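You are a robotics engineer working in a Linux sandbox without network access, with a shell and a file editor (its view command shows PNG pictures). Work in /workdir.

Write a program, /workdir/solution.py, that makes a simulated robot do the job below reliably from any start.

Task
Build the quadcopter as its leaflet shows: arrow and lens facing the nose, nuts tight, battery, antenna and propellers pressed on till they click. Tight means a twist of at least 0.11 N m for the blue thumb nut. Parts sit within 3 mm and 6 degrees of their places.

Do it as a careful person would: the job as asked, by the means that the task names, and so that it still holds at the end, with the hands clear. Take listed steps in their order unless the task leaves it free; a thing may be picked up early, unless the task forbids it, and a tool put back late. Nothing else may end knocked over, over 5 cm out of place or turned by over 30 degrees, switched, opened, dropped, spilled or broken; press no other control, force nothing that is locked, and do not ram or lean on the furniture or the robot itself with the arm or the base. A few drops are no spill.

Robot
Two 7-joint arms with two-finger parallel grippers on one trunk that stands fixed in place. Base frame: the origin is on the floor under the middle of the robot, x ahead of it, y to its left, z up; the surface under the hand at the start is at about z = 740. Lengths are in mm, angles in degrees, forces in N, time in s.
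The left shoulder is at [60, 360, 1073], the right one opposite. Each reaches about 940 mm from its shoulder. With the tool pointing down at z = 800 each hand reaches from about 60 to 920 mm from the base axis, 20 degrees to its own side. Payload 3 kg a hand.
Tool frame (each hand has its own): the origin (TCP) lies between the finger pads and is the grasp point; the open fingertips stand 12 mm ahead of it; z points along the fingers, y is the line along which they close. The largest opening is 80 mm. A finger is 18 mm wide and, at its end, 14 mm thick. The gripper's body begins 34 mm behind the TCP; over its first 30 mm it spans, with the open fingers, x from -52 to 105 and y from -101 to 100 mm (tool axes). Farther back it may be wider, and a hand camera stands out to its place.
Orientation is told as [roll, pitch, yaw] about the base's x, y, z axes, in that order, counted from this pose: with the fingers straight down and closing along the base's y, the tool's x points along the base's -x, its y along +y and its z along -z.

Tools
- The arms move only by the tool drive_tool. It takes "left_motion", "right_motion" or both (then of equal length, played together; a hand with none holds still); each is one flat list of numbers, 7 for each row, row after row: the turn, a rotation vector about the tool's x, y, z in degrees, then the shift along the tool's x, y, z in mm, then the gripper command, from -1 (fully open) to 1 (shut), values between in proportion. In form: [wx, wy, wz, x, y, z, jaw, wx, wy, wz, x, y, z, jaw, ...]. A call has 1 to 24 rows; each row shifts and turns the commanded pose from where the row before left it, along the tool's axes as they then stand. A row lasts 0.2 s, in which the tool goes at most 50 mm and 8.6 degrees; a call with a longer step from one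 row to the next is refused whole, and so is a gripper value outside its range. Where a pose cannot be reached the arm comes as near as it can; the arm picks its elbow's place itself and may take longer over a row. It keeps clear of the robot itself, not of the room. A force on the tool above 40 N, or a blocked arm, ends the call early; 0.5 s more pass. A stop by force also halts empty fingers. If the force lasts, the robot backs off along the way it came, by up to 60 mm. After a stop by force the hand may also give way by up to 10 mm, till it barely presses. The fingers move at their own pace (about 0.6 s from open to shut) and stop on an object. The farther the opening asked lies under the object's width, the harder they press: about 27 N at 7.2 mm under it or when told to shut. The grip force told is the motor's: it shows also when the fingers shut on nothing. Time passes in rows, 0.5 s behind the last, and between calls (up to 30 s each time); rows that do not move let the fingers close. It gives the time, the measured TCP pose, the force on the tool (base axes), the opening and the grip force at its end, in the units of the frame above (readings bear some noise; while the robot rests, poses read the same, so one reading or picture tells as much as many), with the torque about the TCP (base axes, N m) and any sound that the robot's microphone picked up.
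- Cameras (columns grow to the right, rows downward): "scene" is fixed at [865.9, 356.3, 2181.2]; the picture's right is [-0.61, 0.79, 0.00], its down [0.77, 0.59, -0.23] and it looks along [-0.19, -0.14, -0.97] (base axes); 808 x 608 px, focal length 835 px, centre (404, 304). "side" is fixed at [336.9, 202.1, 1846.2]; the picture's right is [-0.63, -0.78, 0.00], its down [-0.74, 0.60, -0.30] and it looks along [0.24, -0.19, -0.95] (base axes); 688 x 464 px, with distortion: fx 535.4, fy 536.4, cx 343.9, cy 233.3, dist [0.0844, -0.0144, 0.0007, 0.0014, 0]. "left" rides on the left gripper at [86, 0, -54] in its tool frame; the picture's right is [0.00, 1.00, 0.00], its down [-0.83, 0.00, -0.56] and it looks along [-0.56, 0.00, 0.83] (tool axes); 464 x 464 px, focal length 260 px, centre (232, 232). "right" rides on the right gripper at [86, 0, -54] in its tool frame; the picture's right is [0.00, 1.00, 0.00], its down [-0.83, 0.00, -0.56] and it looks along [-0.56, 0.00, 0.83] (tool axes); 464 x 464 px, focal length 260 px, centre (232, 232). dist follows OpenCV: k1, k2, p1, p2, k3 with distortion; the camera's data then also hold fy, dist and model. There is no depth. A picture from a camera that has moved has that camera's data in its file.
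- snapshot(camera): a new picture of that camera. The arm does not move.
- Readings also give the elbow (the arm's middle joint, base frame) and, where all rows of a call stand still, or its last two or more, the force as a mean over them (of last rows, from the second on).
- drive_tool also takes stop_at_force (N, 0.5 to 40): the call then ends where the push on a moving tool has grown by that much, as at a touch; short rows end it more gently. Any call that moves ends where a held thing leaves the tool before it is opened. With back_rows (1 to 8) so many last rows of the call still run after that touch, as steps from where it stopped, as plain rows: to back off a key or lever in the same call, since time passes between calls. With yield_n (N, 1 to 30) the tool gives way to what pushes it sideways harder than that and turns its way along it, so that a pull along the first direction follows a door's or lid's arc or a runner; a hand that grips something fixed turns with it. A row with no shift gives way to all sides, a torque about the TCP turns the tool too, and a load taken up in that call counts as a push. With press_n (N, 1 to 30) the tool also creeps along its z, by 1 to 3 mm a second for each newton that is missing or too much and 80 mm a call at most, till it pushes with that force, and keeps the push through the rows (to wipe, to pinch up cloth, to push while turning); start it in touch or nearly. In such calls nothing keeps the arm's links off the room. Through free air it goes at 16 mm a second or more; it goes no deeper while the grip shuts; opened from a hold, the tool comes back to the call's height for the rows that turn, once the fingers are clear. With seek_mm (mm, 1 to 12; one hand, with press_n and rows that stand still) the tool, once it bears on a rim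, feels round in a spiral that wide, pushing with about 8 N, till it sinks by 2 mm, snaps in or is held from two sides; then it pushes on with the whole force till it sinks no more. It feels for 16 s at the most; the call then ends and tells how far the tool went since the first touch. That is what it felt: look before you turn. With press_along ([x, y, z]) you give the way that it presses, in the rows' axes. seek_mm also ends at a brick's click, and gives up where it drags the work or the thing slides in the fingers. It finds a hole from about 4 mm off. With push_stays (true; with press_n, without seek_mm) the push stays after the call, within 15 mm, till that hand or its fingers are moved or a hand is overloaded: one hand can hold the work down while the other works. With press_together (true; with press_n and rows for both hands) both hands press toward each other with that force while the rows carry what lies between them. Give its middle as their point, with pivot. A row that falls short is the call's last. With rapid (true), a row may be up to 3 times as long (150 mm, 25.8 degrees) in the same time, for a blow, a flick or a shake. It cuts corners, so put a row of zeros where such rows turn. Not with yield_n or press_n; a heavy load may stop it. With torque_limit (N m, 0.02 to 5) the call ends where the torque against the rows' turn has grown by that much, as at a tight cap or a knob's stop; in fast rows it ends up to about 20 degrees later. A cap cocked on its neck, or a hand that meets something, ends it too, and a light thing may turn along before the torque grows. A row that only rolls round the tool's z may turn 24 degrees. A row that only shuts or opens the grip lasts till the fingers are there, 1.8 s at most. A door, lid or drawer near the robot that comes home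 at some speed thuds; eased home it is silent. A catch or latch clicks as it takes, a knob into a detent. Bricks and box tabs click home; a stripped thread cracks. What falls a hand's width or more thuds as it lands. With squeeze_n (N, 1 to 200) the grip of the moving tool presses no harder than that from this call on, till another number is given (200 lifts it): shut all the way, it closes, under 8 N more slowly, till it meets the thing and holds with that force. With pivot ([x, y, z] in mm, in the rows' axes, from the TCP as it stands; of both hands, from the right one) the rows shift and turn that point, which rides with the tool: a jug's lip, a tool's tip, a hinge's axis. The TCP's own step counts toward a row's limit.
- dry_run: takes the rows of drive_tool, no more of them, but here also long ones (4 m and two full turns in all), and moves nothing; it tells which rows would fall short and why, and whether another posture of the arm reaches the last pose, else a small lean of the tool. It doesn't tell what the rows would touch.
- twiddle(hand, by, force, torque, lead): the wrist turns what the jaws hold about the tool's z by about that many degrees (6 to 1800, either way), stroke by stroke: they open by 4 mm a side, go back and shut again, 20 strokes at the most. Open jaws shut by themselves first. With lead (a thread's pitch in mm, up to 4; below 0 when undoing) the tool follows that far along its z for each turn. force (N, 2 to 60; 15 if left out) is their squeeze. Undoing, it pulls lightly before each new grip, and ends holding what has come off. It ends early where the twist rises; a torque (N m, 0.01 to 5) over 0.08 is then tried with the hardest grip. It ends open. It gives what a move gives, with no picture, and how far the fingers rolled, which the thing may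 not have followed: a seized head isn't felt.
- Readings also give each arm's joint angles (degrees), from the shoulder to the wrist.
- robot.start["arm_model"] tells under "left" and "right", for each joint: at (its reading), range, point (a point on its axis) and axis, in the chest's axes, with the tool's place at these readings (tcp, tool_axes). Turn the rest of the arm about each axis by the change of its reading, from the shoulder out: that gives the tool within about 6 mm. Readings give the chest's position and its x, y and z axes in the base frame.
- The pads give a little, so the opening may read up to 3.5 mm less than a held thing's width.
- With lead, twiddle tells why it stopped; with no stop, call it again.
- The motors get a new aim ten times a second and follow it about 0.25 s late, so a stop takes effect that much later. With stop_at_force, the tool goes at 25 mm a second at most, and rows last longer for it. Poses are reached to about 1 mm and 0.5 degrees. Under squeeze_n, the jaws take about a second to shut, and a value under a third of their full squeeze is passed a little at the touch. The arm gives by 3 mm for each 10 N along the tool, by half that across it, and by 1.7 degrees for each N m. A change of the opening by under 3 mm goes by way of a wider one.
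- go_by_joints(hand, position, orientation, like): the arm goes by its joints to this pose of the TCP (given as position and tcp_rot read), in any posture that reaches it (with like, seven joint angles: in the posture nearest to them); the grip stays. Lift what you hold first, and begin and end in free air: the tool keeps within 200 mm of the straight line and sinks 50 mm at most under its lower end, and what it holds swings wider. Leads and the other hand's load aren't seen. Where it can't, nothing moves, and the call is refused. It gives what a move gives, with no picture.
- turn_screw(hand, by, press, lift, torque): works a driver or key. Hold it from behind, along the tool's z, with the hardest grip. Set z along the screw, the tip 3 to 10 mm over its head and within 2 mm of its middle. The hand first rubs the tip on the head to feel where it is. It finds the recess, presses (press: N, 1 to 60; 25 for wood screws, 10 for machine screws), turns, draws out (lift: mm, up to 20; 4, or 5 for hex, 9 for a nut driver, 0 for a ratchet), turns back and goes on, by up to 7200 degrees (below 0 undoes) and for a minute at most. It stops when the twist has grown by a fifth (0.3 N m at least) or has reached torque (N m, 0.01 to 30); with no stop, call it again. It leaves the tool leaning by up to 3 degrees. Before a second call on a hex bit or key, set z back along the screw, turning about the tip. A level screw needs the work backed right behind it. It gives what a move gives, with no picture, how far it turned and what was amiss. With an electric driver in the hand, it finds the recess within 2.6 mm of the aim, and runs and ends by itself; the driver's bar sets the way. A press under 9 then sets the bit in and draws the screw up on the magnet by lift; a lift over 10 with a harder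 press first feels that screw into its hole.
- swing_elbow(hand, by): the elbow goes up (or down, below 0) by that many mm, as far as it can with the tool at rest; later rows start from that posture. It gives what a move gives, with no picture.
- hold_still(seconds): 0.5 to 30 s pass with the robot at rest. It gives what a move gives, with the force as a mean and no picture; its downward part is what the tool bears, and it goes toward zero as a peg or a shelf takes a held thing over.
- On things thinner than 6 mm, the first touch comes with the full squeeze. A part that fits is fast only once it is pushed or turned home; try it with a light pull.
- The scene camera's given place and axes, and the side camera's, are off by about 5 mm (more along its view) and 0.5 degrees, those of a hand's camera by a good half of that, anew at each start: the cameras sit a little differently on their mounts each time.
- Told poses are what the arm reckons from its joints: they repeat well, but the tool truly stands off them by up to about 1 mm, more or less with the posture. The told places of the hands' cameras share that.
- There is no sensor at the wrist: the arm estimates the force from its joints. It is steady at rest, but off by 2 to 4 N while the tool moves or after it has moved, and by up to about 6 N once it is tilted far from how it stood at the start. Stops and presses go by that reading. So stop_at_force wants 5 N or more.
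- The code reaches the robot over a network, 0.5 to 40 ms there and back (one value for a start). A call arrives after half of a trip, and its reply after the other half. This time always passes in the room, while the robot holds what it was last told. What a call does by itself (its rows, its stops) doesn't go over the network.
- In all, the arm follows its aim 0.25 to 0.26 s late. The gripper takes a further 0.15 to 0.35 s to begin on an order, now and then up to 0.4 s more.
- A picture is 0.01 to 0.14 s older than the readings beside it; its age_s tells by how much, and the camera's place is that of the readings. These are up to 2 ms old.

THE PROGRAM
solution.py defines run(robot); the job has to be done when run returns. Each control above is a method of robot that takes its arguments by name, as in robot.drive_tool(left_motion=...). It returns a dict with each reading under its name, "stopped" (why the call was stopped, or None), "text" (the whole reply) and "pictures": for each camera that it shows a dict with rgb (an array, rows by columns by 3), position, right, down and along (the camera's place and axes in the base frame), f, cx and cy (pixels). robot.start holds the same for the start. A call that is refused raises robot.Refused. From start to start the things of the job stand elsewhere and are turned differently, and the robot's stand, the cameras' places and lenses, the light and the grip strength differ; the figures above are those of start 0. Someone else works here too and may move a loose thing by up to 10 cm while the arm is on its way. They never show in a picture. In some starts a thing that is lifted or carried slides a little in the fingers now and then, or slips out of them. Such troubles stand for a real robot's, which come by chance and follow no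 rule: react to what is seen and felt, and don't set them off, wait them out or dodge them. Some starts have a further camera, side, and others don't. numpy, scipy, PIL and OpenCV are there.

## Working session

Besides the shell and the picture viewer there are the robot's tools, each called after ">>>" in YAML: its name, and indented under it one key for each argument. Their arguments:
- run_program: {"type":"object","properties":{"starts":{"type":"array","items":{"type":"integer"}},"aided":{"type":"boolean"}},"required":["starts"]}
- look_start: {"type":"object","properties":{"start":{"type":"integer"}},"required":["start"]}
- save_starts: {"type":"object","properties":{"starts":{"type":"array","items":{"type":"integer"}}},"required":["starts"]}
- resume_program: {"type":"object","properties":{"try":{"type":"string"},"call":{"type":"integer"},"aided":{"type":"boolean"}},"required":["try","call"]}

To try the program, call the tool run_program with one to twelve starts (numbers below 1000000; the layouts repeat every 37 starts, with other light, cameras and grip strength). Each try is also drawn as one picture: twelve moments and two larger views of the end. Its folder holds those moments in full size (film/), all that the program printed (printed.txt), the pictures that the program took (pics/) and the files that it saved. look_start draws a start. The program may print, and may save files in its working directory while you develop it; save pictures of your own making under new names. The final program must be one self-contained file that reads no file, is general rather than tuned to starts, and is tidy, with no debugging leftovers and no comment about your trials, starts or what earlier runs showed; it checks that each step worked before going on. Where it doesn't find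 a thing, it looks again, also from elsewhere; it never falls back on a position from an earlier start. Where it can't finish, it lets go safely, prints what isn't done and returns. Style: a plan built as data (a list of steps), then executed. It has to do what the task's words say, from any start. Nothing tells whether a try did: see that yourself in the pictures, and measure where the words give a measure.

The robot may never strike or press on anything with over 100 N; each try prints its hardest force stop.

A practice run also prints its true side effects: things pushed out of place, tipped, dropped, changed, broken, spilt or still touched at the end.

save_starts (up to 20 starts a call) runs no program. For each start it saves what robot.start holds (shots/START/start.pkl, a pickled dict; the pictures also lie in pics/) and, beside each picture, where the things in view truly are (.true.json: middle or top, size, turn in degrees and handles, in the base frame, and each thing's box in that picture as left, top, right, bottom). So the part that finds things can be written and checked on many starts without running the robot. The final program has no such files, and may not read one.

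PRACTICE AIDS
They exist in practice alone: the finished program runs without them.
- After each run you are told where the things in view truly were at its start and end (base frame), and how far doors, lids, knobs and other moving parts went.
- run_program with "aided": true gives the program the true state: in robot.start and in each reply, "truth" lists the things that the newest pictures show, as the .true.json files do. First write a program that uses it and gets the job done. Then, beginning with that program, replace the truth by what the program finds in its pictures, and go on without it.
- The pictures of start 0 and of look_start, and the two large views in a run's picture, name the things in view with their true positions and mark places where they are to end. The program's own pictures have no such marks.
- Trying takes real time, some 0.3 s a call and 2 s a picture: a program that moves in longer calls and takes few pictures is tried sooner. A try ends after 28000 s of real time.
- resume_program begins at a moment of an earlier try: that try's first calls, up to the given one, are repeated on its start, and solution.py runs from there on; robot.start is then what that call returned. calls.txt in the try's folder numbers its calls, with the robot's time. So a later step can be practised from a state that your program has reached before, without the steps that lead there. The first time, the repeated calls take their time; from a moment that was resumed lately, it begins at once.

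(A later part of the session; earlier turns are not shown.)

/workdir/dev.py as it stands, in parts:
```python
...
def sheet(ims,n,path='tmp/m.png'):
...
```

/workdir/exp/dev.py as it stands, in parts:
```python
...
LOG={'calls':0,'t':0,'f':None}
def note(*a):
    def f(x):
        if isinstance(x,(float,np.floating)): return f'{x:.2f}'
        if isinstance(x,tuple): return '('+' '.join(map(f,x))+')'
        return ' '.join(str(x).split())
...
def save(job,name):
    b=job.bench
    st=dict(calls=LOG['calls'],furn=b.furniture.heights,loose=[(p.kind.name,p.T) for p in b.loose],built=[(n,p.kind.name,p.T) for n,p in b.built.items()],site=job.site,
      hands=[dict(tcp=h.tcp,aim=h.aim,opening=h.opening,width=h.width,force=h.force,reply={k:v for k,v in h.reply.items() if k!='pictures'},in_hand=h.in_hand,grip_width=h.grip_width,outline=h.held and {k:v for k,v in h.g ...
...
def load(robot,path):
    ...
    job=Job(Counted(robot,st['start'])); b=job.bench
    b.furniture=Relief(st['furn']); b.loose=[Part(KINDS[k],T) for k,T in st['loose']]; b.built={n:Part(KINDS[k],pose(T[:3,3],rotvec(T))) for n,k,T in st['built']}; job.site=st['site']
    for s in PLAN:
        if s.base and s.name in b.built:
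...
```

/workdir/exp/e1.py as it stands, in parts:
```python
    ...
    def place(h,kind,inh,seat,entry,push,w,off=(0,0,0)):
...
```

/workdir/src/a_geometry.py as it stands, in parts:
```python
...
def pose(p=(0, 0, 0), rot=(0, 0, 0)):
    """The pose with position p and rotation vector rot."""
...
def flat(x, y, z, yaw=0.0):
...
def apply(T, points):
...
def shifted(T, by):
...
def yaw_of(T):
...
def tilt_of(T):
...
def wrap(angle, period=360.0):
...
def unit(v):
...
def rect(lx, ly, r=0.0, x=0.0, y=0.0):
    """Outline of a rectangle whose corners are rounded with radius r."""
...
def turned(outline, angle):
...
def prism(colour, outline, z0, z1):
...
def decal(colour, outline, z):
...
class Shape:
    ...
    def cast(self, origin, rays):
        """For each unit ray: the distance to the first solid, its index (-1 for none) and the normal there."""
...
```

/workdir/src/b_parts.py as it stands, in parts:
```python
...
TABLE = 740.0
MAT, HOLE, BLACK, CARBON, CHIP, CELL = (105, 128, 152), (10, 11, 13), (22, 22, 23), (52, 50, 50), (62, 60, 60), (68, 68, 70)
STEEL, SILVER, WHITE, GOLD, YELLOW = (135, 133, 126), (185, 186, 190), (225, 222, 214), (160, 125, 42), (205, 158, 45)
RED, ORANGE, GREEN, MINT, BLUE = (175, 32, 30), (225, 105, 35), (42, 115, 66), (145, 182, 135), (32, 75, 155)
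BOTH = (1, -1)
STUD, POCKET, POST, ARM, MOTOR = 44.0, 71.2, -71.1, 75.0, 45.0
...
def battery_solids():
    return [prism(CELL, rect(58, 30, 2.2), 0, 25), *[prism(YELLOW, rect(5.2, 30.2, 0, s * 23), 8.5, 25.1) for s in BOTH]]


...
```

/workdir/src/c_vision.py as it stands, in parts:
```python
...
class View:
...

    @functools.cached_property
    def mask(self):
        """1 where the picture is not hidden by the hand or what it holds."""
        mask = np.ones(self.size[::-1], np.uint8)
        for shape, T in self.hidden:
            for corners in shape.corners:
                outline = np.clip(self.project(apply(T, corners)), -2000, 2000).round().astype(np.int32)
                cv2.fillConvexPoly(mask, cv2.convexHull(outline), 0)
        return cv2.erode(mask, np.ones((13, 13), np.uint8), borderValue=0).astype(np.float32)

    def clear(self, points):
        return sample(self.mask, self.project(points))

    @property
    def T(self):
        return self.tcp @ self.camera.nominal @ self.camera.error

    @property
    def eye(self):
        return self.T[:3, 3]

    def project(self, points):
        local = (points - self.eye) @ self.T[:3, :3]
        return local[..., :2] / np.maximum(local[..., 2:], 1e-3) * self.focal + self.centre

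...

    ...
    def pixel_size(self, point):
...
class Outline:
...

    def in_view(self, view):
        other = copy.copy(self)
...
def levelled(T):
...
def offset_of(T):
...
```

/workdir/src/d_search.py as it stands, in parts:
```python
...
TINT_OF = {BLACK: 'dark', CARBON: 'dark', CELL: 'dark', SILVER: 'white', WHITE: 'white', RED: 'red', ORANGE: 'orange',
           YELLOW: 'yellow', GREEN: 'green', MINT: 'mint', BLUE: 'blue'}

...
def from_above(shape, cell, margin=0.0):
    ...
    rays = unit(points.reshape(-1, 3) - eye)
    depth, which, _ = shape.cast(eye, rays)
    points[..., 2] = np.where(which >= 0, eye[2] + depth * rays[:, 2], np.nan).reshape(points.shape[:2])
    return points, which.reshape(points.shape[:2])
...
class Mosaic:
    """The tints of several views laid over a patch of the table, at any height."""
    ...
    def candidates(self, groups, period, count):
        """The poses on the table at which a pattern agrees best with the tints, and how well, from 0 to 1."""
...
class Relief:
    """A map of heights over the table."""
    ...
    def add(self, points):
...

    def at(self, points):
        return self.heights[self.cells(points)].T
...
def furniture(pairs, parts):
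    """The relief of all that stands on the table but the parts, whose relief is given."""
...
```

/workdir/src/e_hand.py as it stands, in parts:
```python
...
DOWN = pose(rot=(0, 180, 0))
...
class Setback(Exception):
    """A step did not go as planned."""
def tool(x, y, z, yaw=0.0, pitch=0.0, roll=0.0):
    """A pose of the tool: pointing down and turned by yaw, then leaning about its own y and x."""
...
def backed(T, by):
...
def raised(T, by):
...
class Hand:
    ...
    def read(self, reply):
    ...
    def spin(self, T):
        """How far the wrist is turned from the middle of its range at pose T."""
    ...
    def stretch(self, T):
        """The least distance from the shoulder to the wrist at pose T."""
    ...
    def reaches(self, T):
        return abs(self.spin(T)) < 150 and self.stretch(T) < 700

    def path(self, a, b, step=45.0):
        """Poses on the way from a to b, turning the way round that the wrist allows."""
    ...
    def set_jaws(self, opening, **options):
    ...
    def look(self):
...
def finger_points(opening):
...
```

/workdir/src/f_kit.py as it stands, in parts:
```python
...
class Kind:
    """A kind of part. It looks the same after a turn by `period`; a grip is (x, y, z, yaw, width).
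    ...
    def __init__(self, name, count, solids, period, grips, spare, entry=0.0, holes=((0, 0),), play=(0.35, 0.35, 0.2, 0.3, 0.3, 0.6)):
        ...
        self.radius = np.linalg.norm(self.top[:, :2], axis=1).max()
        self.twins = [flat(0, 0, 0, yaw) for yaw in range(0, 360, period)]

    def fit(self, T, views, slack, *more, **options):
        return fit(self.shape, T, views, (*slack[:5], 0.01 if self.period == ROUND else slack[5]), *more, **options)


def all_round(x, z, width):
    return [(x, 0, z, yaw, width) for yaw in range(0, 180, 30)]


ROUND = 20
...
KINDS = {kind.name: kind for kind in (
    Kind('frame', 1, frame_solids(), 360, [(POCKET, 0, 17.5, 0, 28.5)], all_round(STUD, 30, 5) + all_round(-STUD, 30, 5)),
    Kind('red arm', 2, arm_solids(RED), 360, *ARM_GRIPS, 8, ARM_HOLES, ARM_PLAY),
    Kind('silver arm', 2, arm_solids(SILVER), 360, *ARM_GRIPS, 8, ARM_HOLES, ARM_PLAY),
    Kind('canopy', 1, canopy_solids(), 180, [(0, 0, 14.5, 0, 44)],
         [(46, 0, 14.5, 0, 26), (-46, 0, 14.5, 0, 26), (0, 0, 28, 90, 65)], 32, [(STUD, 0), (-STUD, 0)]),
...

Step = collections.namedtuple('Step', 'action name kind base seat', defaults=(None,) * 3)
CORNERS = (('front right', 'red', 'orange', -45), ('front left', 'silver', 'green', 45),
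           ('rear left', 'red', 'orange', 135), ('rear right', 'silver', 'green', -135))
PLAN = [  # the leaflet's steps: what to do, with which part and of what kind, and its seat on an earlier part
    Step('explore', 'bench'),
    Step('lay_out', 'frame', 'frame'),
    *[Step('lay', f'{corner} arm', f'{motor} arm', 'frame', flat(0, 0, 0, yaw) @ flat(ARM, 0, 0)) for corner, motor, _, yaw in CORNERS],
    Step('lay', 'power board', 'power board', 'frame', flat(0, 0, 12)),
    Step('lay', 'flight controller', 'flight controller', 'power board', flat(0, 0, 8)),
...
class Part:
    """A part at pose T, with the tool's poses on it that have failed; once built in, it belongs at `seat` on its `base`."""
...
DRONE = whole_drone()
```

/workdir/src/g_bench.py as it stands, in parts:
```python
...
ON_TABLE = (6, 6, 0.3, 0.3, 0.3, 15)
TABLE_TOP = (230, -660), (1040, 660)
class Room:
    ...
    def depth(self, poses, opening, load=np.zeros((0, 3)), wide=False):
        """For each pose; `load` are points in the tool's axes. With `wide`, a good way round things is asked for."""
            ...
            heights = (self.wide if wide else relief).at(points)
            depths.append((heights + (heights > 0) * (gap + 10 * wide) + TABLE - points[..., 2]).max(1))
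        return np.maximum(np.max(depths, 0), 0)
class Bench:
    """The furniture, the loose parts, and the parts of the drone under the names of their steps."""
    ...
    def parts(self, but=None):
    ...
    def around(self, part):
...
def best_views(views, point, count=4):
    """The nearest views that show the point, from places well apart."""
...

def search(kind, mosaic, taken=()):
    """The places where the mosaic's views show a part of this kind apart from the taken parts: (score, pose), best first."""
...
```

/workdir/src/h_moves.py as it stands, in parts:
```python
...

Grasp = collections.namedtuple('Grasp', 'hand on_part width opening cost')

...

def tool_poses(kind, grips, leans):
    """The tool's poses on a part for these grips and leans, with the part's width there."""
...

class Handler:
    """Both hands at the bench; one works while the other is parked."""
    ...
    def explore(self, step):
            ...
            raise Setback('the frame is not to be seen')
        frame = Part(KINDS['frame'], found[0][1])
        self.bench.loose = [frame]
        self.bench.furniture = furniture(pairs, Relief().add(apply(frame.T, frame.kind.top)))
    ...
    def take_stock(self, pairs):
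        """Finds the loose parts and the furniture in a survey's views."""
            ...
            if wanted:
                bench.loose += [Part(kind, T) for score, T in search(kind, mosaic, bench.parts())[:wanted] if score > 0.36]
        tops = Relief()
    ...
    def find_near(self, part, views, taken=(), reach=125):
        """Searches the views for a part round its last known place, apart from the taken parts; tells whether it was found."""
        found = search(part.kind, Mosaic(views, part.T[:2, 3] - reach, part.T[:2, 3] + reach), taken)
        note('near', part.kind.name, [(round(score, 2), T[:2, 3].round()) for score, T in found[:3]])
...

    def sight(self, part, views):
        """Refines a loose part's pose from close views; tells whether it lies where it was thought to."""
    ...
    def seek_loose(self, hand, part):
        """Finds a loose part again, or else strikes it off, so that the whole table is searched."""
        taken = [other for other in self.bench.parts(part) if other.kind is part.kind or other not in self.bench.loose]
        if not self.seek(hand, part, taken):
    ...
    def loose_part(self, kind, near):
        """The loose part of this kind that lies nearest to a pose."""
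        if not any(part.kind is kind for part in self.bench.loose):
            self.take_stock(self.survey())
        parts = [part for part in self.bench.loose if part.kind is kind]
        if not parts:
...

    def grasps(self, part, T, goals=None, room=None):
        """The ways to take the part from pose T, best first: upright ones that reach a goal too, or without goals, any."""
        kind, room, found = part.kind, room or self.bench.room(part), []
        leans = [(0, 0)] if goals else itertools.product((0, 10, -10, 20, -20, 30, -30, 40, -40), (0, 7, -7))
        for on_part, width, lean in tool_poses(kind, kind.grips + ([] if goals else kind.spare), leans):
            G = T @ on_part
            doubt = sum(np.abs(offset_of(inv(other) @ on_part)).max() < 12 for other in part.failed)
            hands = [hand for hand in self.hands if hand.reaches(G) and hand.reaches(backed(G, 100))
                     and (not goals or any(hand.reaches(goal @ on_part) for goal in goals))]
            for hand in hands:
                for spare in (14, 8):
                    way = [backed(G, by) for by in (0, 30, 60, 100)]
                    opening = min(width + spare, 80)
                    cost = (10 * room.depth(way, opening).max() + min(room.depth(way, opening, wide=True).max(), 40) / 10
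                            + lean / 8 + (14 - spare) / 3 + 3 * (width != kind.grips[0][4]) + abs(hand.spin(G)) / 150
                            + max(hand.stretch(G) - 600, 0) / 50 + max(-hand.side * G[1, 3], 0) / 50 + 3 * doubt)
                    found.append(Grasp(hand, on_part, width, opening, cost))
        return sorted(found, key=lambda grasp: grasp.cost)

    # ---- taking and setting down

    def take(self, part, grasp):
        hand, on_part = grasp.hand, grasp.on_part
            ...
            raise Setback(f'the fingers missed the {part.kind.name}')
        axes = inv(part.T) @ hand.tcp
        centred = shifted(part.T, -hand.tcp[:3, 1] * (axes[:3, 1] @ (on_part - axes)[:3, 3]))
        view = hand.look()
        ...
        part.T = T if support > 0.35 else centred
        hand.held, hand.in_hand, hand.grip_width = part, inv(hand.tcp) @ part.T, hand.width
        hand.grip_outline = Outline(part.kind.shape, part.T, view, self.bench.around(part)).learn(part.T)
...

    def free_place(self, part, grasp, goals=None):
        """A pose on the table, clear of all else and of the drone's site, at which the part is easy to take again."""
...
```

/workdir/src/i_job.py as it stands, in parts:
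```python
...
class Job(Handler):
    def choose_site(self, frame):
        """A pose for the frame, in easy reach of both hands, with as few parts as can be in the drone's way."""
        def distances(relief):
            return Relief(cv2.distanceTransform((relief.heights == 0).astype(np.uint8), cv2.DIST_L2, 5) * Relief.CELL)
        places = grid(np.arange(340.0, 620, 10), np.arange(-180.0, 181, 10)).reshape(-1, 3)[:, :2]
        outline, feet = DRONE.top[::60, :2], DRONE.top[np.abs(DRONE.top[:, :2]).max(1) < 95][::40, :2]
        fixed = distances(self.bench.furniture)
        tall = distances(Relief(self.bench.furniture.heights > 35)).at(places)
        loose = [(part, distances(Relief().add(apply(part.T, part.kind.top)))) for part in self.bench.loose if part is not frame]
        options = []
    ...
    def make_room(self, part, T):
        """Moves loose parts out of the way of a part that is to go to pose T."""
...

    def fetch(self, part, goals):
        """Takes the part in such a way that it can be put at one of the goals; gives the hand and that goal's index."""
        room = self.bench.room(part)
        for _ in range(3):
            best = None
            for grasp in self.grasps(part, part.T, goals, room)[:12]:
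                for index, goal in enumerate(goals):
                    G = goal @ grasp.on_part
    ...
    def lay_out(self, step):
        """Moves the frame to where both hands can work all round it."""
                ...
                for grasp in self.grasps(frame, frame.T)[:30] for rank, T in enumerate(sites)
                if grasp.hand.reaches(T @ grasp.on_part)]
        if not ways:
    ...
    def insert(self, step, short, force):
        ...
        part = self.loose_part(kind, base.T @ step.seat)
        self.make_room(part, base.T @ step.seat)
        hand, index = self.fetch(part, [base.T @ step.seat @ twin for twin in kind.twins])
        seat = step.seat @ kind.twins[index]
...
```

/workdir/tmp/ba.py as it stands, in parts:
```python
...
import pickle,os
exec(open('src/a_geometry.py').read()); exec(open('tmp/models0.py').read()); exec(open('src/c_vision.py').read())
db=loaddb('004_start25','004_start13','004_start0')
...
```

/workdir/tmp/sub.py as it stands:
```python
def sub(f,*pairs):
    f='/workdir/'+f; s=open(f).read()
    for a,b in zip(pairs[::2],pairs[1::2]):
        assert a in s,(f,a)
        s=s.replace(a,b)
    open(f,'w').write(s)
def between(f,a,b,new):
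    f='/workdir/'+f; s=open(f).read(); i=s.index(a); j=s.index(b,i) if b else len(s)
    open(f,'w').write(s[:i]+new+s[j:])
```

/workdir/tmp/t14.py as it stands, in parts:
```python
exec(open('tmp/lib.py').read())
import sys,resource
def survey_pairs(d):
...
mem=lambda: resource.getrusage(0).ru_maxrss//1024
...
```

View /workdir/tmp/sheet.png

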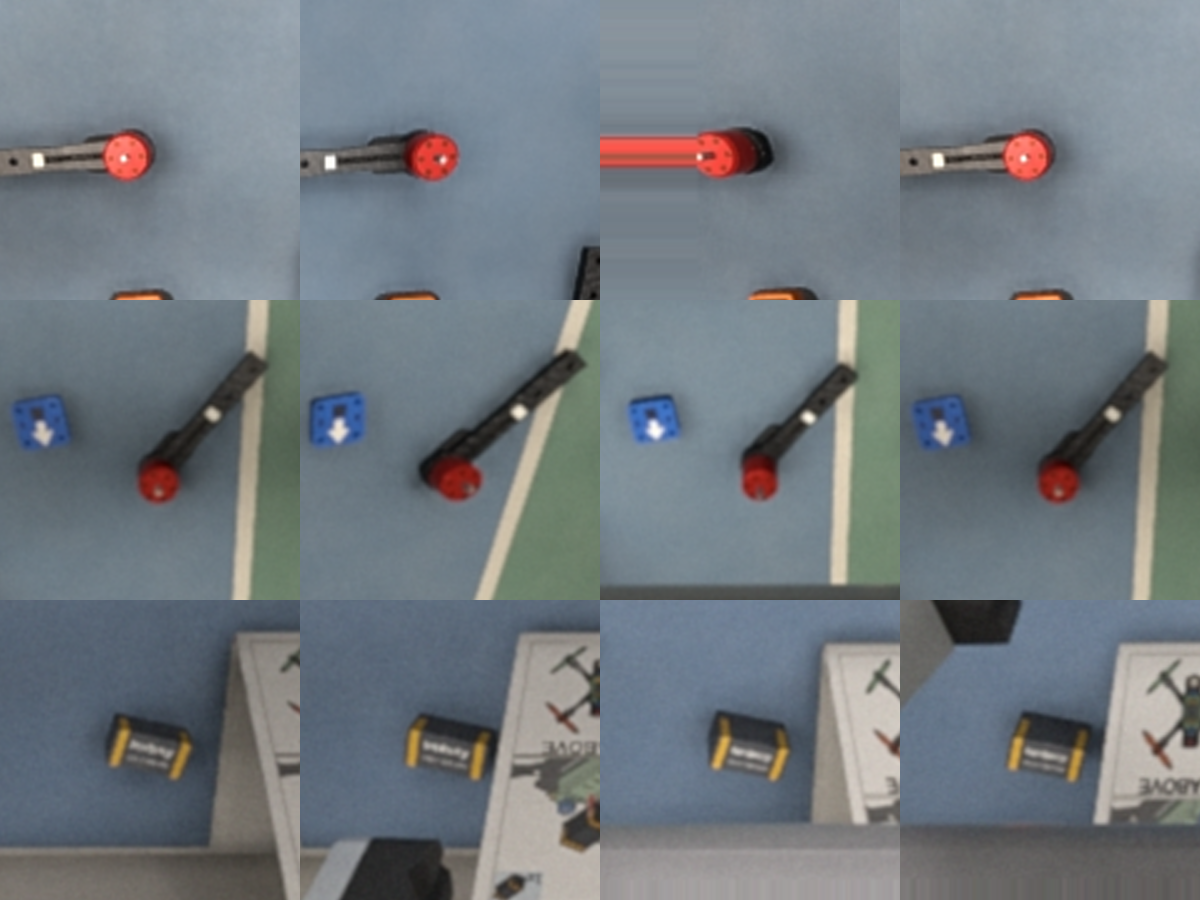

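View /workdir/tmp/sheet2.png

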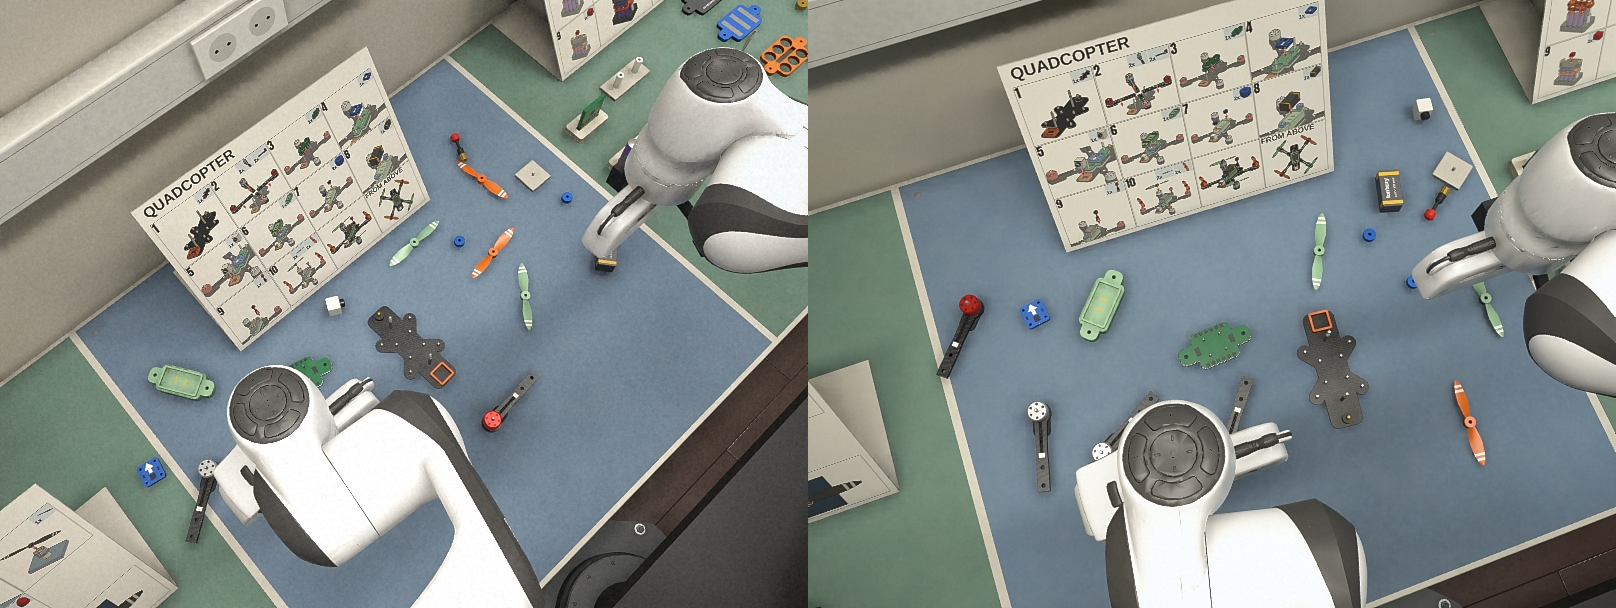

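```bash
cd /workdir
cat > tmp/ed.py <<'E'
exec(open('tmp/sub.py').read())
sub('src/d_search.py',"    depth, which, _ = shape.cast(eye, rays)\n","    depth, which, _ = map(np.concatenate, zip(*[shape.cast(eye, some) for some in np.array_split(rays, len(rays) // 4000 + 1)]))\n",
  "YELLOW: 'yellow', GREEN","YELLOW: 'yellow', GOLD: 'yellow', GREEN")
sub('src/b_parts.py',"    return [prism(CELL, rect(58, 30, 2.2), 0, 25), *[","    return [prism(CELL, rect(58, 30, 2.2), 0, 25), decal(LABEL, rect(36, 17), 25),\n            *[",
  "BOTH = (1, -1)","LABEL, BOTH = (72, 72, 74), (1, -1)")
sub('src/f_kit.py',"        self.twins = [flat(0, 0, 0, yaw) for yaw in range(0, 360, period)]\n",'''        self.twins = [flat(0, 0, 0, yaw) for yaw in range(0, 360, period)]
        self.upright, self.rest, self.toppled = self, np.eye(4), []

    def may_lie(self, rest, grips, spare):
        """Adds a kind for such a part that has toppled into the pose `rest`; its grips serve to stand it up."""
        kind = Kind(self.name, 0, [(apply(rest, points), colour) for points, colour in self.solids], 360, grips, spare)
        kind.upright, kind.rest = self, rest
        self.toppled.append(kind)
''',"\nStep = collections","KINDS['antenna'].may_lie(pose((-28, 0, 6.3), (0, 88, 0)), [(22, 0, 14, 0, 15.7)], [(-14, 0, 14, 0, 12.6)])\n\nStep = collections")
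between('src/g_bench.py',"def search(",None,'''def search(kind, mosaic, taken=(), count=1):
    """Up to `count` parts of this kind, upright or toppled, that the mosaic's views show apart from the taken parts."""
    occupied = Relief()
    for part in taken:
        occupied.add(apply(part.T, part.kind.top))

    def free(kind, T):
        return (occupied.at(apply(T, kind.top)) > 0).mean() < 0.3
    turns = {'camera': range(0, 360, 45), 'flight controller': range(0, 360, 90)}.get(kind.name, (0,))
    kept = []
    for form, spread in itertools.product((kind, *kind.toppled), ((0,), (-9, 0, 9))):
        found = []
        for T, agreement in mosaic.candidates(form.pattern, form.period, count + (20 if kind.name == 'camera' else 6)):
            views = best_views(mosaic.views, T[:3, 3])
            if views and agreement > 0.4 and free(form, T) and len(found) * len(spread) ** 2 < 27:
                reach = max(3, 4 / views[0].pixel_size(T[:3, 3]))
                T, support = max((fit(form.shape, T @ flat(x, y, 0, turn), views, ON_TABLE, (), (reach, reach / 1.5, 2, 1.5), 150)
                                  for x in spread for y in spread for turn in turns), key=lambda result: result[1])
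                found.append((support * agreement ** 0.5, levelled(T)))
        note('search', form.name, form is kind, len(spread), [(round(score, 2), T[:2, 3].round()) for score, T in sorted(found, key=lambda r: -r[0])[:count + 1]])
        for score, T in sorted(found, key=lambda result: -result[0]):
            if score > 0.36 and free(form, T):
                occupied.add(apply(T, form.top))
                kept.append(Part(form, T))
                if len(kept) == count:
                    return kept
    return kept
''')
sub('src/h_moves.py',"        frame = Part(KINDS['frame'], found[0][1])\n","        frame = found[0]\n",
"                bench.loose += [Part(kind, T) for score, T in search(kind, mosaic, bench.parts())[:wanted] if score > 0.36]","                bench.loose += search(kind, mosaic, bench.parts(), wanted)")
between('src/h_moves.py',"        found = search(part.kind, Mosaic(","    def sight(",'''        found = search(part.kind.upright, Mosaic(views, part.T[:2, 3] - reach, part.T[:2, 3] + reach), taken)
        if found:
            part.kind, part.T = found[0].kind, found[0].T
        return bool(found)

''')
sub('src/h_moves.py',"if other.kind is part.kind or other not in self.bench.loose]","if other.kind.name == part.kind.name or other not in self.bench.loose]",
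"        if not any(part.kind is kind for part in self.bench.loose):","        if not any(part.kind.upright is kind for part in self.bench.loose):",
"        parts = [part for part in self.bench.loose if part.kind is kind]","        parts = [part for part in self.bench.loose if part.kind.upright is kind]")
open('tmp/lib.py','a').write("def note(*a):\n    if globals().get('LOUD'): print(*a)\n")
E
python tmp/ed.py; cat > tmp/t16.py <<'E'
exec(open('tmp/t14.py').read().split("if __name__")[0])
print('mem',mem())
for d in sys.argv[2:]:
    pairs,st=survey_pairs(d); views=[v for p in pairs for v in p]; t=time.time()
    mosaic=Mosaic(views,*TABLE_TOP); taken=[]; print(d)
    for kind in KINDS.values():
        LOUD=sys.argv[1]=='all' or kind.name in sys.argv[1]
        taken+=search(kind,mosaic,taken,kind.count)
    print(len(taken),'mem',mem(),time.time()-t)
E
python tmp/t16.py antenna,battery 026_start6 027_start10 027_start16 027_start21
python - <<'E'
import cv2,numpy as np,json,collections
ims=[]; Z=collections.defaultdict(set)
for s in range(26):
    for t in json.load(open(f'/workdir/shots/{s}/pics/000_scene.true.json'))['things']: Z[t['name']].add(t['centre'][2])
print(dict(Z))
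for s in (11,12,17,18,19,20,22,23,24):
    im=cv2.imread(f'/workdir/shots/{s}/pics/000_scene.png'); c=json.load(open(f'/workdir/shots/{s}/pics/000_scene.json'))
    R=np.array([c['right'],c['down'],c['along']]); X,Y=np.meshgrid(np.arange(-50,-570,-1.3),np.arange(970,350,-1.6)); P=np.dstack([Y,X,0*X+750])-c['position']; L=P@R.T
    m=(L[...,:2]/L[...,2:]*c['f']+(c['cx'],c['cy'])).astype(np.float32); o=cv2.remap(im,m,None,cv2.INTER_CUBIC); cv2.putText(o,str(s),(4,20),0,0.7,(0,255,255),2); ims.append(o)
cv2.imwrite('/workdir/tmp/sheet.png',np.vstack([np.hstack(ims[i:i+3]) for i in (0,3,6)]))
E
```

```text
mem 117
026_start6
search battery True 1 [(0.66, array([ 545., -292.])), (0.14, array([237., 171.]))]
search antenna True 1 [(0.07, array([ 922., -613.])), (0.05, array([1023.,  623.]))]
search antenna True 3 [(0.14, array([ 932., -617.])), (0.07, array([1024.,  633.]))]
search antenna False 1 [(0.7, array([ 869., -255.])), (0.29, array([1009., -638.]))]
17 mem 462 18.565169095993042
027_start10
search battery True 1 [(0.58, array([ 783., -184.])), (0.15, array([ 985., -660.]))]
search antenna True 1 [(0.15, array([795., 447.])), (0.09, array([ 639., -612.]))]
search antenna True 3 [(0.24, array([793., 457.])), (0.13, array([495., 189.]))]
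search antenna False 1 [(0.78, array([ 742., -247.])), (0.19, array([ 998., -659.]))]
17 mem 554 18.47011113166809
027_start16
search battery True 1 [(0.65, array([ 884., -337.])), (0.16, array([ 891., -290.]))]
search antenna True 1 [(0.63, array([446., -72.])), (0.19, array([ 598., -654.]))]
17 mem 561 15.734786987304688
027_start21
search battery True 1 [(0.59, array([ 581., -259.]))]
search antenna True 1 [(0.7, array([ 700., -361.])), (0.18, array([ 597., -654.]))]
17 mem 561 14.146262645721436
{'carbon frame': {766.0}, 'red motor arm': {760.0}, 'silver motor arm': {760.0}, 'green power board': {748.0}, 'blue flight controller': {744.0}, 'white camera': {754.0}, 'green canopy': {750.0}, 'orange propeller': {745.0, 746.0}, 'green propeller': {745.0}, 'blue thumb nut': {746.0}, 'yellow banded battery': {753.0}}
```

View /workdir/tmp/sheet.png

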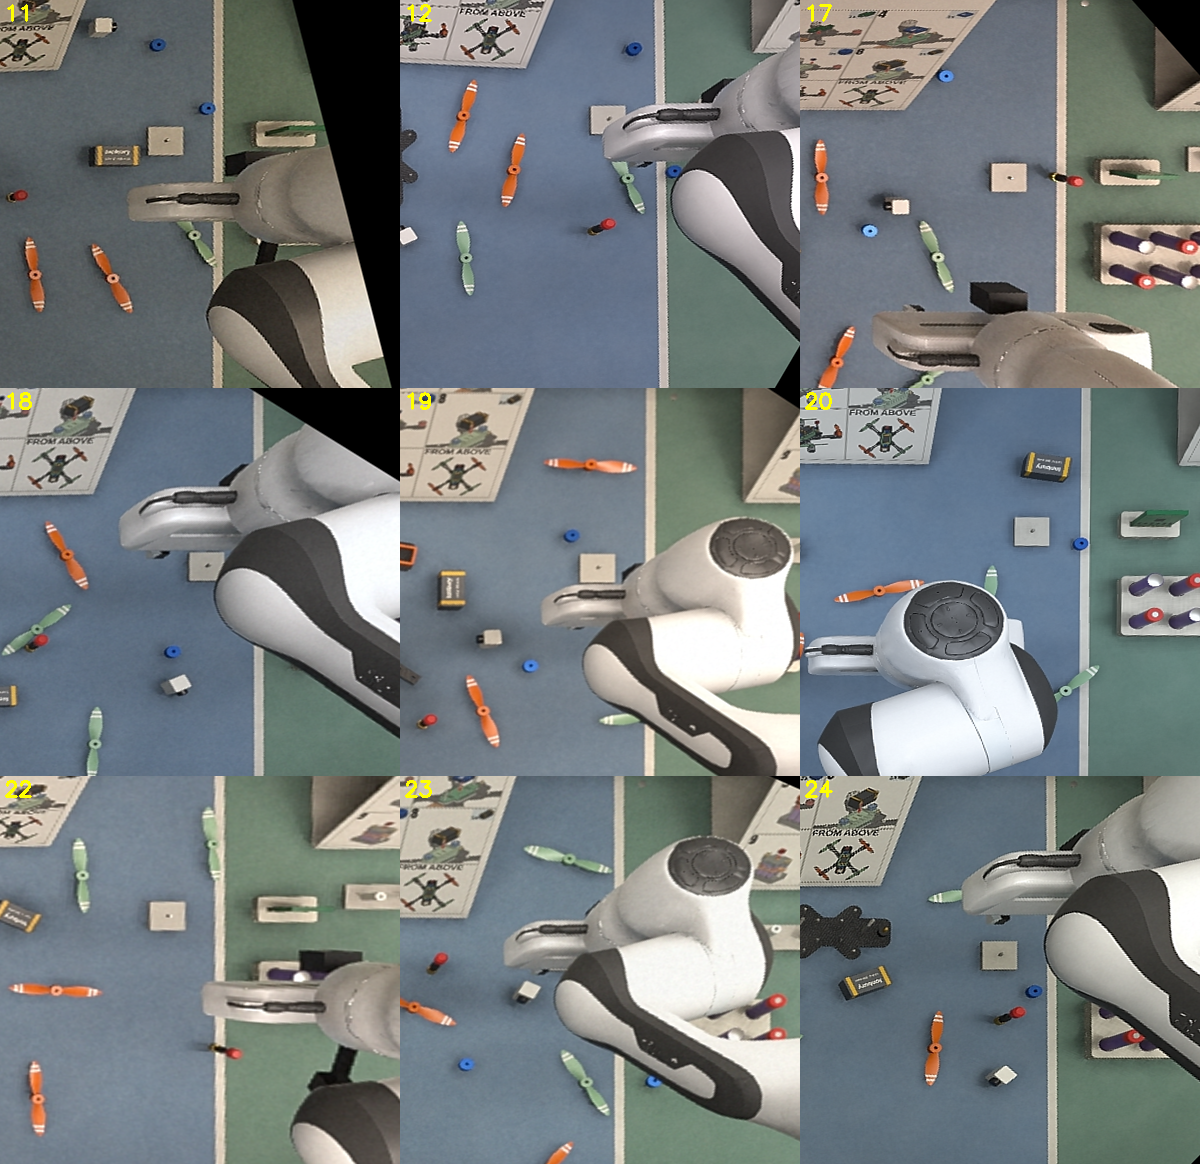

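```bash
cd /workdir
cat > tmp/t17.py <<'E'
exec(open('tmp/t14.py').read().split("if __name__")[0])
import os; os.makedirs('tmp/worlds',exist_ok=True)
for d in sys.argv[1:]:
    pairs,st=survey_pairs(d); h=Handler.__new__(Handler); h.bench=Bench(); h.take_stock(pairs)
    pickle.dump((h.bench.furniture.heights,[(p.kind.name,p.kind is not p.kind.upright,p.T) for p in h.bench.loose],st['start']),open(f'tmp/worlds/{d.split("start")[1]}.pkl','wb')); print(d,len(h.bench.loose),flush=True)
E
(python tmp/t17.py 026_start1 026_start2 026_start3 026_start5 026_start6 026_start8 027_start9 > tmp/o1.txt 2>&1 &) ; python tmp/t17.py 027_start10 027_start13 027_start14 027_start15 027_start16 027_start21; sleep 20; cat tmp/o1.txt; cat tmp/t10.py
```

```text
027_start10 17
027_start13 17
027_start14 17
027_start15 17
027_start16 17
027_start21 17
026_start1 17
026_start2 17
026_start3 17
026_start5 17
026_start6 17
026_start8 17
exec(open('/workdir/tmp/lib.py').read())
def note(*a): print(*a)
for s in (0,4,7,14,21,25):
    class Rb: start=pickle.load(open(f'shots/{s}/start.pkl','rb'))
    job=Job(Rb); H,parts=pickle.load(open(f'tmp/world{s}.pkl','rb')); b=job.bench; b.furniture=Relief(H); b.loose=[Part(KINDS[k],T) for k,T in parts]
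    t=time.time(); sites=job.choose_site(b.loose[0]); job.site=sites[0]; print(s,'site',offset_of(sites[0]),len(sites),round(time.time()-t,1))
    for p in b.loose:
        t=time.time(); d=job.grasps(p,p.T,[job.site@flat(0,0,0,a) for a in (0,90,180)])
        if not d or d[0].cost>12:
            g=job.grasps(p,p.T); print('  ',p.kind.name,p.T[:2,3].round(),d and round(d[0].cost),g and (g[0].hand.name,offset_of(g[0].on_part@DOWN).round(),round(g[0].cost)),g and job.free_place(p,g[0])[:2,3],round(time.time()-t,1))
```

```bash
cd /workdir && cat > tmp/ed.py <<'E'
exec(open('tmp/sub.py').read())
sub('src/h_moves.py',"Grasp = collections.namedtuple('Grasp', 'hand on_part width opening cost')","Grasp = collections.namedtuple('Grasp', 'hand on_part width opening swing cost')")
between('src/h_moves.py',"def tool_poses(","class Handler",'''@functools.cache
def holds(kind, any_way):
    """The tool's poses on a part: upright ones, those that serve to stand a toppled one up, or all.

    Each comes with the width there, the width that the open fingers must clear, the swing by which the part
    falls in line with skew fingers as they shut, and a cost."""
    skews, leans = (0,), [(0, 0)] if kind is kind.upright else [(-25, 0), (42, 0)]
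    if any_way:
        leans = list(itertools.product((0, 10, -10, 20, -20, 30, -30, 38, 45), (0, 7, -7)))
        skews = (0,) if kind.period == ROUND else (0, 15, -15, 30, -30, 45, -45)[:7 if 'propeller' in kind.name else 5]
    turns, found = range(0, 360, ROUND if kind.period == ROUND else 180), []
    for grip, turn, skew, (pitch, roll) in itertools.product(kind.grips + any_way * kind.spare, turns, skews, leans):
        x, y, z, yaw, width = grip
        T = backed(tool(x, y, z - 8, yaw + turn + skew, pitch, roll), 8)
        T = raised(T, z - 12.5 - apply(T, finger_points(width + 10))[:, 2].min())
        if any_way or T[:3, 2] @ kind.rest[:3, 2] < 0:
            points = apply(inv(T), kind.top)
            span = 2 * np.abs(points[(np.abs(points[:, 0]) < 11) & (points[:, 2] < 15), 1]).max(initial=0) if skew else 0
            swing = flat(x, y, 0, skew) @ flat(-x, -y, 0)
            found.append((T, width, max(span, width), swing, (abs(pitch) + 4 * abs(roll) + 2 * abs(skew)) / 8 + 3 * (grip not in kind.grips)))
    return [hold for hold in found if hold[2] < 71]


''')
between('src/h_moves.py',"    def grasps(","    # ---- taking and setting",'''    def grasps(self, part, T, goals=None, room=None):
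        """The ways to take the part from pose T, best first: proper ones that reach a goal too, or without goals, any."""
        room, ways, found = room or self.bench.room(part), [], []
        for hold, hand in itertools.product(holds(part.kind, not goals), self.hands):
            G = T @ hold[0]
            if hand.reaches(G) and hand.reaches(backed(G, 100)) and (not goals or any(hand.reaches(goal @ hold[0]) for goal in goals)):
                doubt = sum(np.abs(offset_of(inv(other) @ hold[0])).max() < 12 for other in part.failed)
                ways.append((hold[4] + 3 * doubt + abs(hand.spin(G)) / 150 + max(hand.stretch(G) - 600, 0) / 50
                             + max(hand.stretch(G) - 690, 0) / 3 + max(-hand.side * G[1, 3], 0) / 50, hand, hold))
        for least, hand, (on_part, width, span, swing, _) in sorted(ways, key=lambda way: way[0]):
            if found and least > min(grasp.cost for grasp in found) + 4:
                break
            way = [backed(T @ on_part, by) for by in (0, 30, 60, 100)]
            swept = room.near.at(apply(T @ swing, part.kind.top)).any() and yaw_of(swing) != 0
            for spare in (14, 8):
                opening = min(span + spare, 80)
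                cost = (least + 10 * room.depth(way, opening).max() + min(room.depth(way, opening, wide=True).max(), 40) / 10
                        + (14 - spare) / 3 + 12 * swept)
                found.append(Grasp(hand, on_part, width, opening, swing, cost))
        return sorted(found, key=lambda grasp: grasp.cost)

''')
between('src/h_moves.py',"        axes = inv(part.T) @ hand.tcp\n","        hand.held, hand.in_hand",'''        view, options = hand.look(), []
        for share in (1,) if np.allclose(grasp.swing, np.eye(4)) else (1, 0.8, 0.6, 0.4, 0.2):
            T = part.T @ pose(*np.split(offset_of(grasp.swing) * share, 2))
            T = shifted(T, hand.tcp[:3, 1] * (hand.tcp[:3, 1] @ (hand.tcp - G)[:3, 3]))
            slack = 1, 1, 0.2, 0.7 if on_part[2, 1] ** 2 < 1e-3 else 5, 0.2, 3
            options += [(T, 0.35), part.kind.fit(T, [view], slack, self.bench.around(part))]
        T, support = max(options, key=lambda option: option[1])
        note('held', offset_of(inv(part.T) @ T), support, offset_of(inv(T) @ hand.tcp @ DOWN))
        part.T = T
''')
between('src/h_moves.py',"    def free_place(",None,'''    def free_place(self, hand, goals=None):
        """A pose on the table for the held part, clear of all else and of the drone's site, at which it is easy to take again."""
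        part, on_part, room = hand.held, inv(hand.in_hand), self.bench.room(hand.held)
        space = Relief(room.near.heights).add(apply(self.site, DRONE.top)).distances()
        options = np.array(list(itertools.product(range(280, 720, 20), range(-440, 441, 20), range(0, 360, 30))), float)
        points = part.kind.top[::len(part.kind.top) // 40]
        clearance = np.zeros(len(options))
        for yaw in range(0, 360, 30):
            rows = options[:, 2] == yaw
            clearance[rows] = space.at(options[rows, None, :2] + turned(points[:, :2], yaw)).min(1)
        to_site = np.linalg.norm(options[:, :2] - self.site[:2, 3], axis=1)
        costs = (np.maximum(60 - clearance, 0) / 5 + np.linalg.norm(options[:, :2] - part.T[:2, 3], axis=1) / 200 + to_site / 150
                 + np.abs(wrap(options[:, 2] - yaw_of(part.T))) / 180
                 + 1e3 * ((clearance < 8) | (to_site < 160 * (part.kind.name == 'antenna'))))
        best, tried = None, 0
        for index in np.argsort(costs):
            if best and (costs[index] > best[0] or tried > 400) or costs[index] > 1e3:
                break
            T = flat(*options[index, :2], TABLE, options[index, 2])
            G = T @ on_part
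            if hand.reaches(G) and hand.reaches(backed(G, 70)) and hand.leans_well(G):
                again, tried = self.grasps(part, T, goals or [T], room), tried + 1
                cost = costs[index] + 10 * room.depth([G, backed(G, 40)], hand.grip_width + 9).max() + (again[0].cost if again else 99) / 3
                if best is None or cost < best[0]:
                    best = cost, T
        note('place', part.kind.name, best and (best[0], offset_of(best[1]), offset_of(best[1] @ on_part @ DOWN)), tried)
        return best[1] if best else levelled(part.T)

    def shift(self, part, goals=None):
        """Moves a part, taken in whatever way is possible, to a free place."""
        options = self.grasps(part, part.T)
        if not options:
            raise Setback(f'the {part.kind.name} is out of reach')
        grasp = options[0]
        note('shift', part.kind.name, grasp.hand.name, offset_of(grasp.on_part @ DOWN), yaw_of(grasp.swing), grasp.cost)
        self.take(part, grasp)
        self.set_down(grasp.hand, self.free_place(grasp.hand, goals))

    def stand_up(self, hand):
        """Sets the toppled part that the hand holds on its foot."""
        part, rest = hand.held, hand.held.kind.rest
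        part.kind, part.T, part.failed, hand.in_hand = part.kind.upright, part.T @ rest, [], hand.in_hand @ rest
        hand.grip_outline.refer_to(rest)
        self.set_down(hand, self.free_place(hand))

    def free_hands(self):
        """After a setback, lays down what a hand still holds, or looks for what has slipped out of it."""
        for hand in self.hands:
            part = hand.held
            if part:
                hand.set_jaws(0)
                part.T = levelled(hand.tcp @ hand.in_hand)
                if hand.width > hand.grip_width - 4:
                    self.set_down(hand, self.free_place(hand))
                else:
                    hand.held, hand.opening = None, 50
                    self.seek_loose(hand, part)
''')
sub('src/c_vision.py',"    def in_view(self, view):",'''    def refer_to(self, T):
        """Goes over to the axes of pose T."""
        self.points, self.sides, self.tangents = apply(inv(T), self.points), self.sides @ T[:3, :3], self.tangents @ T[:3, :3]

    def in_view(self, view):''')
sub('src/d_search.py',"    def at(self, points):",'''    def distances(self):
        """How far each cell is from the nearest that is not bare."""
        return Relief(cv2.distanceTransform((self.heights == 0).astype(np.uint8), cv2.DIST_L2, 5) * self.CELL)

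    def at(self, points):''')
sub('src/i_job.py','''        def distances(relief):
            return Relief(cv2.distanceTransform((relief.heights == 0).astype(np.uint8), cv2.DIST_L2, 5) * Relief.CELL)
''','',"distances(self.bench.furniture)","self.bench.furniture.distances()","distances(Relief(self.bench.furniture.heights > 35))","Relief(self.bench.furniture.heights > 35).distances()",
"distances(Relief().add(apply(part.T, part.kind.top)))","Relief().add(apply(part.T, part.kind.top)).distances()",
"        self.make_room(part, base.T @ step.seat)\n","        if part.kind is not kind:\n            self.stand_up(self.fetch(part)[0])\n        self.make_room(part, base.T @ step.seat)\n",
'''    def fetch(self, part, goals):
        """Takes the part in such a way that it can be put at one of the goals; gives the hand and that goal's index."""
        room = self.bench.room(part)
        for _ in range(3):
            best = None
            for grasp in self.grasps(part, part.T, goals, room)[:12]:
                for index, goal in enumerate(goals):''','''    def fetch(self, part, goals=None):
        """Takes the part properly, so that it can be put at one of the goals; gives the hand and that goal's index."""
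        room = self.bench.room(part)
        for _ in range(3):
            best = None
            for grasp in self.grasps(part, part.T, goals or [part.T], room)[:12]:
                for index, goal in enumerate(goals or [part.T]):''',
"if grasp.hand.reaches(T @ grasp.on_part)]","if grasp.hand.reaches(T @ inv(grasp.swing) @ grasp.on_part)]")
sub('src/e_hand.py',"        return abs(self.spin(T)) < 150 and self.stretch(T) < 700\n",'''        return abs(self.spin(T)) < 150 and self.stretch(T) < 710 and self.leans_well(T)

    def leans_well(self, T):
        """Whether the tool does not point far back at the shoulder."""
        return T[:3, 2] @ unit((self.shoulder - T[:3, 3]) * (1, 1, 0)) < (0.55 if T[2, 2] < -0.7 else -0.5)
''')
sub('src/h_moves.py'," and hand.leans_well(G):",":")
sub('src/g_bench.py',"(heights + (heights > 0) * (gap + 10 * wide) + TABLE","(heights + gap + (heights > 0) * 10 * wide + TABLE")
sub('exp/dev.py',"loose=[(p.kind.name,p.T) for p in b.loose]","loose=[(p.kind.name+'*'*(p.kind is not p.kind.upright),p.T) for p in b.loose]","b.loose=[Part(KINDS[k],T) for k,T in st['loose']]","b.loose=[Part(KINDS[k[:-1]].toppled[0] if '*' in k else KINDS[k],T) for k,T in st['loose']]")
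E
python tmp/ed.py; cat > tmp/t18.py <<'E'
exec(open('tmp/lib.py').read())
import sys,types,os
START=pickle.load(open('tmp/worlds/1.pkl','rb'))[2]
def world(s):
    if os.path.exists(f'tmp/worlds/{s}.pkl'): F,L,_=pickle.load(open(f'tmp/worlds/{s}.pkl','rb'))
    else: F,L=pickle.load(open(f'tmp/world{s}.pkl','rb')); L=[(k,False,T) for k,T in L]
    job=Job(types.SimpleNamespace(start=START)); job.bench.furniture=Relief(F); job.bench.loose=[Part(KINDS[k].toppled[0] if t else KINDS[k],T) for k,t,T in L]
    return job
class Dry(Job):
    "plays the plan without a robot"
    def take(s,part,g):
        h=g.hand; G=part.T@g.on_part; part.T=part.T@g.swing; h.held,h.in_hand,h.grip_width=part,inv(G)@part.T,g.width; h.tcp=G
        h.grip_outline=types.SimpleNamespace(refer_to=lambda T:0)
        d=s.bench.room(part).depth([G,backed(G,40),backed(G,100)],g.opening).max()
        if g.cost>9 or d>0: print('    take',part.kind.name,part.T[:2,3].round(),h.name,'cost %.1f depth %.1f stretch %d'%(g.cost,d,h.stretch(G)),'lean %d skew %d open %d'%(tilt_of(G@DOWN),yaw_of(g.swing),g.opening))
    def set_down(s,h,T):
        G=T@inv(h.in_hand); d=s.bench.room(h.held).depth([G],h.grip_width+9).max(); s.moves+=1
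        if d>0 or not h.reaches(G) or tilt_of(G@DOWN)>40: print('    down',h.held.kind.name,T[:2,3].round(),'depth %.1f'%d,h.reaches(G),'lean %d'%tilt_of(G@DOWN),G[:3,2])
        h.held.T=T; h.held=None
    def put(s,step):
        kind, base = KINDS[step.kind], s.bench.built[step.base]; part=s.loose_part(kind, base.T @ step.seat)
        if part.kind is not kind: s.stand_up(s.fetch(part)[0])
        s.make_room(part, base.T @ step.seat); h,i=s.fetch(part,[base.T @ step.seat @ t for t in kind.twins])
        part.T=base.T@step.seat@kind.twins[i]; d=s.bench.room(part).depth([part.T@inv(h.in_hand)],h.grip_width+9).max()
        if d>0.5: print('    put',step.name,'depth %.1f'%d)
        h.held=None; s.bench.loose.remove(part); s.bench.built[step.name]=part
for s in sys.argv[1:]:
    job=world(s); job.__class__=Dry; job.moves=0; t=time.time(); print(s,len(job.bench.loose))
    for step in PLAN:
        try:
            if step.action=='lay_out': job.lay_out(step)
            elif step.base: job.put(step)
        except Setback as e: print('    SETBACK',step.name,e); break
    print('    site',job.site[:2,3],'moves',job.moves,'cpu %.0f'%(time.time()-t),flush=True)
E
(python tmp/t18.py 0 1 2 3 4 5 6 7 8 > tmp/o1.txt 2>&1 &) ; python tmp/t18.py 9 10 13 14 15 16 21 25 2>&1; sleep 15; cat tmp/o1.txt
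```

```text
9 17
    site [450.   0.] moves 6 cpu 6
10 17
    down antenna [ 600. -120.] depth 0.0 True lean 62 [ 0.77  0.45 -0.45]
    take orange propeller [ 627. -333.] right cost 13.6 depth 0.2 stretch 634 lean 29 skew 0 open 30
    site [430.  10.] moves 4 cpu 4
13 17
    site [440.   0.] moves 4 cpu 4
14 17
    take flight controller [919. 336.] left cost 17.2 depth 0.0 stretch 704 lean 30 skew 0 open 48
    take green propeller [ 940. -223.] right cost 26.5 depth 0.0 stretch 688 lean 45 skew 45 open 53
    down green propeller [ 680. -120.] depth 0.0 True lean 44 [ 0.61  0.35 -0.71]
    site [530.  80.] moves 7 cpu 5
15 17
    site [400. -70.] moves 5 cpu 5
16 17
    take flight controller [899. 197.] left cost 268.2 depth 24.3 stretch 704 lean 30 skew 15 open 55
    take battery [ 884. -337.] right cost 16.8 depth 0.0 stretch 685 lean 30 skew -15 open 57
    site [360.  70.] moves 4 cpu 4
21 17
    take orange propeller [ 901. -298.] right cost 45.3 depth 0.1 stretch 698 lean 30 skew 45 open 52
    site [350.  90.] moves 6 cpu 5
25 17
    take battery [ 932. -317.] right cost 1727.0 depth 170.1 stretch 696 lean 45 skew 29 open 69
    down battery [600. -60.] depth 0.0 True lean 45 [ 0.7   0.12 -0.7 ]
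    site [380.  10.] moves 4 cpu 4
0 17
    take red arm [883. 426.] left cost 11.0 depth 0.0 stretch 693 lean 12 skew 0 open 30
    take flight controller [753. 209.] left cost 10.2 depth 0.0 stretch 580 lean 30 skew 0 open 48
    site [370.  80.] moves 3 cpu 6
1 17
    take orange propeller [ 900. -268.] right cost 10.2 depth 0.0 stretch 691 lean 29 skew 0 open 31
    site [460.  50.] moves 7 cpu 5
2 17
    site [ 340. -140.] moves 2 cpu 3
3 17
    take green propeller [ 812. -270.] right cost 13.3 depth 0.0 stretch 570 lean 44 skew 0 open 30
    down green propeller [580. -60.] depth 0.0 True lean 44 [ 0.61 -0.35 -0.71]
    site [360.  70.] moves 4 cpu 5
4 17
    take canopy [860. 403.] left cost 14.9 depth 0.0 stretch 695 lean 30 skew 0 open 79
    take antenna [ 931. -368.] right cost 10.5 depth 0.0 stretch 697 lean 38 skew 0 open 25
    take orange propeller [ 844. -487.] right cost 11.7 depth 0.0 stretch 650 lean 12 skew 0 open 30
    take green propeller [ 701. -461.] right cost 10.8 depth 0.0 stretch 473 lean 29 skew -15 open 32
    site [530.  10.] moves 8 cpu 5
5 17
    take silver arm [922. 309.] left cost 9.7 depth 0.0 stretch 688 lean 30 skew 0 open 42
    take orange propeller [ 781. -165.] right cost 16.8 depth 0.0 stretch 618 lean 20 skew -29 open 54
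    site [440.   0.] moves 7 cpu 6
6 17
    take antenna [ 867. -260.] right cost 16.8 depth 0.0 stretch 692 lean 21 skew 15 open 30
    down antenna [ 520. -220.] depth 0.0 True lean 62 [ 0.77 -0.45 -0.45]
    take green propeller [781. -65.] right cost 26.1 depth 0.0 stretch 644 lean 45 skew 29 open 56
    down green propeller [680. -80.] depth 0.0 True lean 45 [ 0.58 -0.41 -0.7 ]
    site [440.   0.] moves 10 cpu 7
7 17
    take flight controller [689. 373.] left cost 12.1 depth 0.0 stretch 584 lean 30 skew 0 open 48
    take canopy [897. 198.] left cost 12.7 depth 0.0 stretch 691 lean 30 skew 0 open 79
    take green propeller [ 727. -175.] right cost 12.5 depth 0.0 stretch 588 lean 21 skew 0 open 31
    site [340. -20.] moves 8 cpu 6
8 17
    take orange propeller [ 911. -351.] right cost 9.1 depth 0.0 stretch 692 lean 20 skew 0 open 30
    site [410.   0.] moves 4 cpu 4
```

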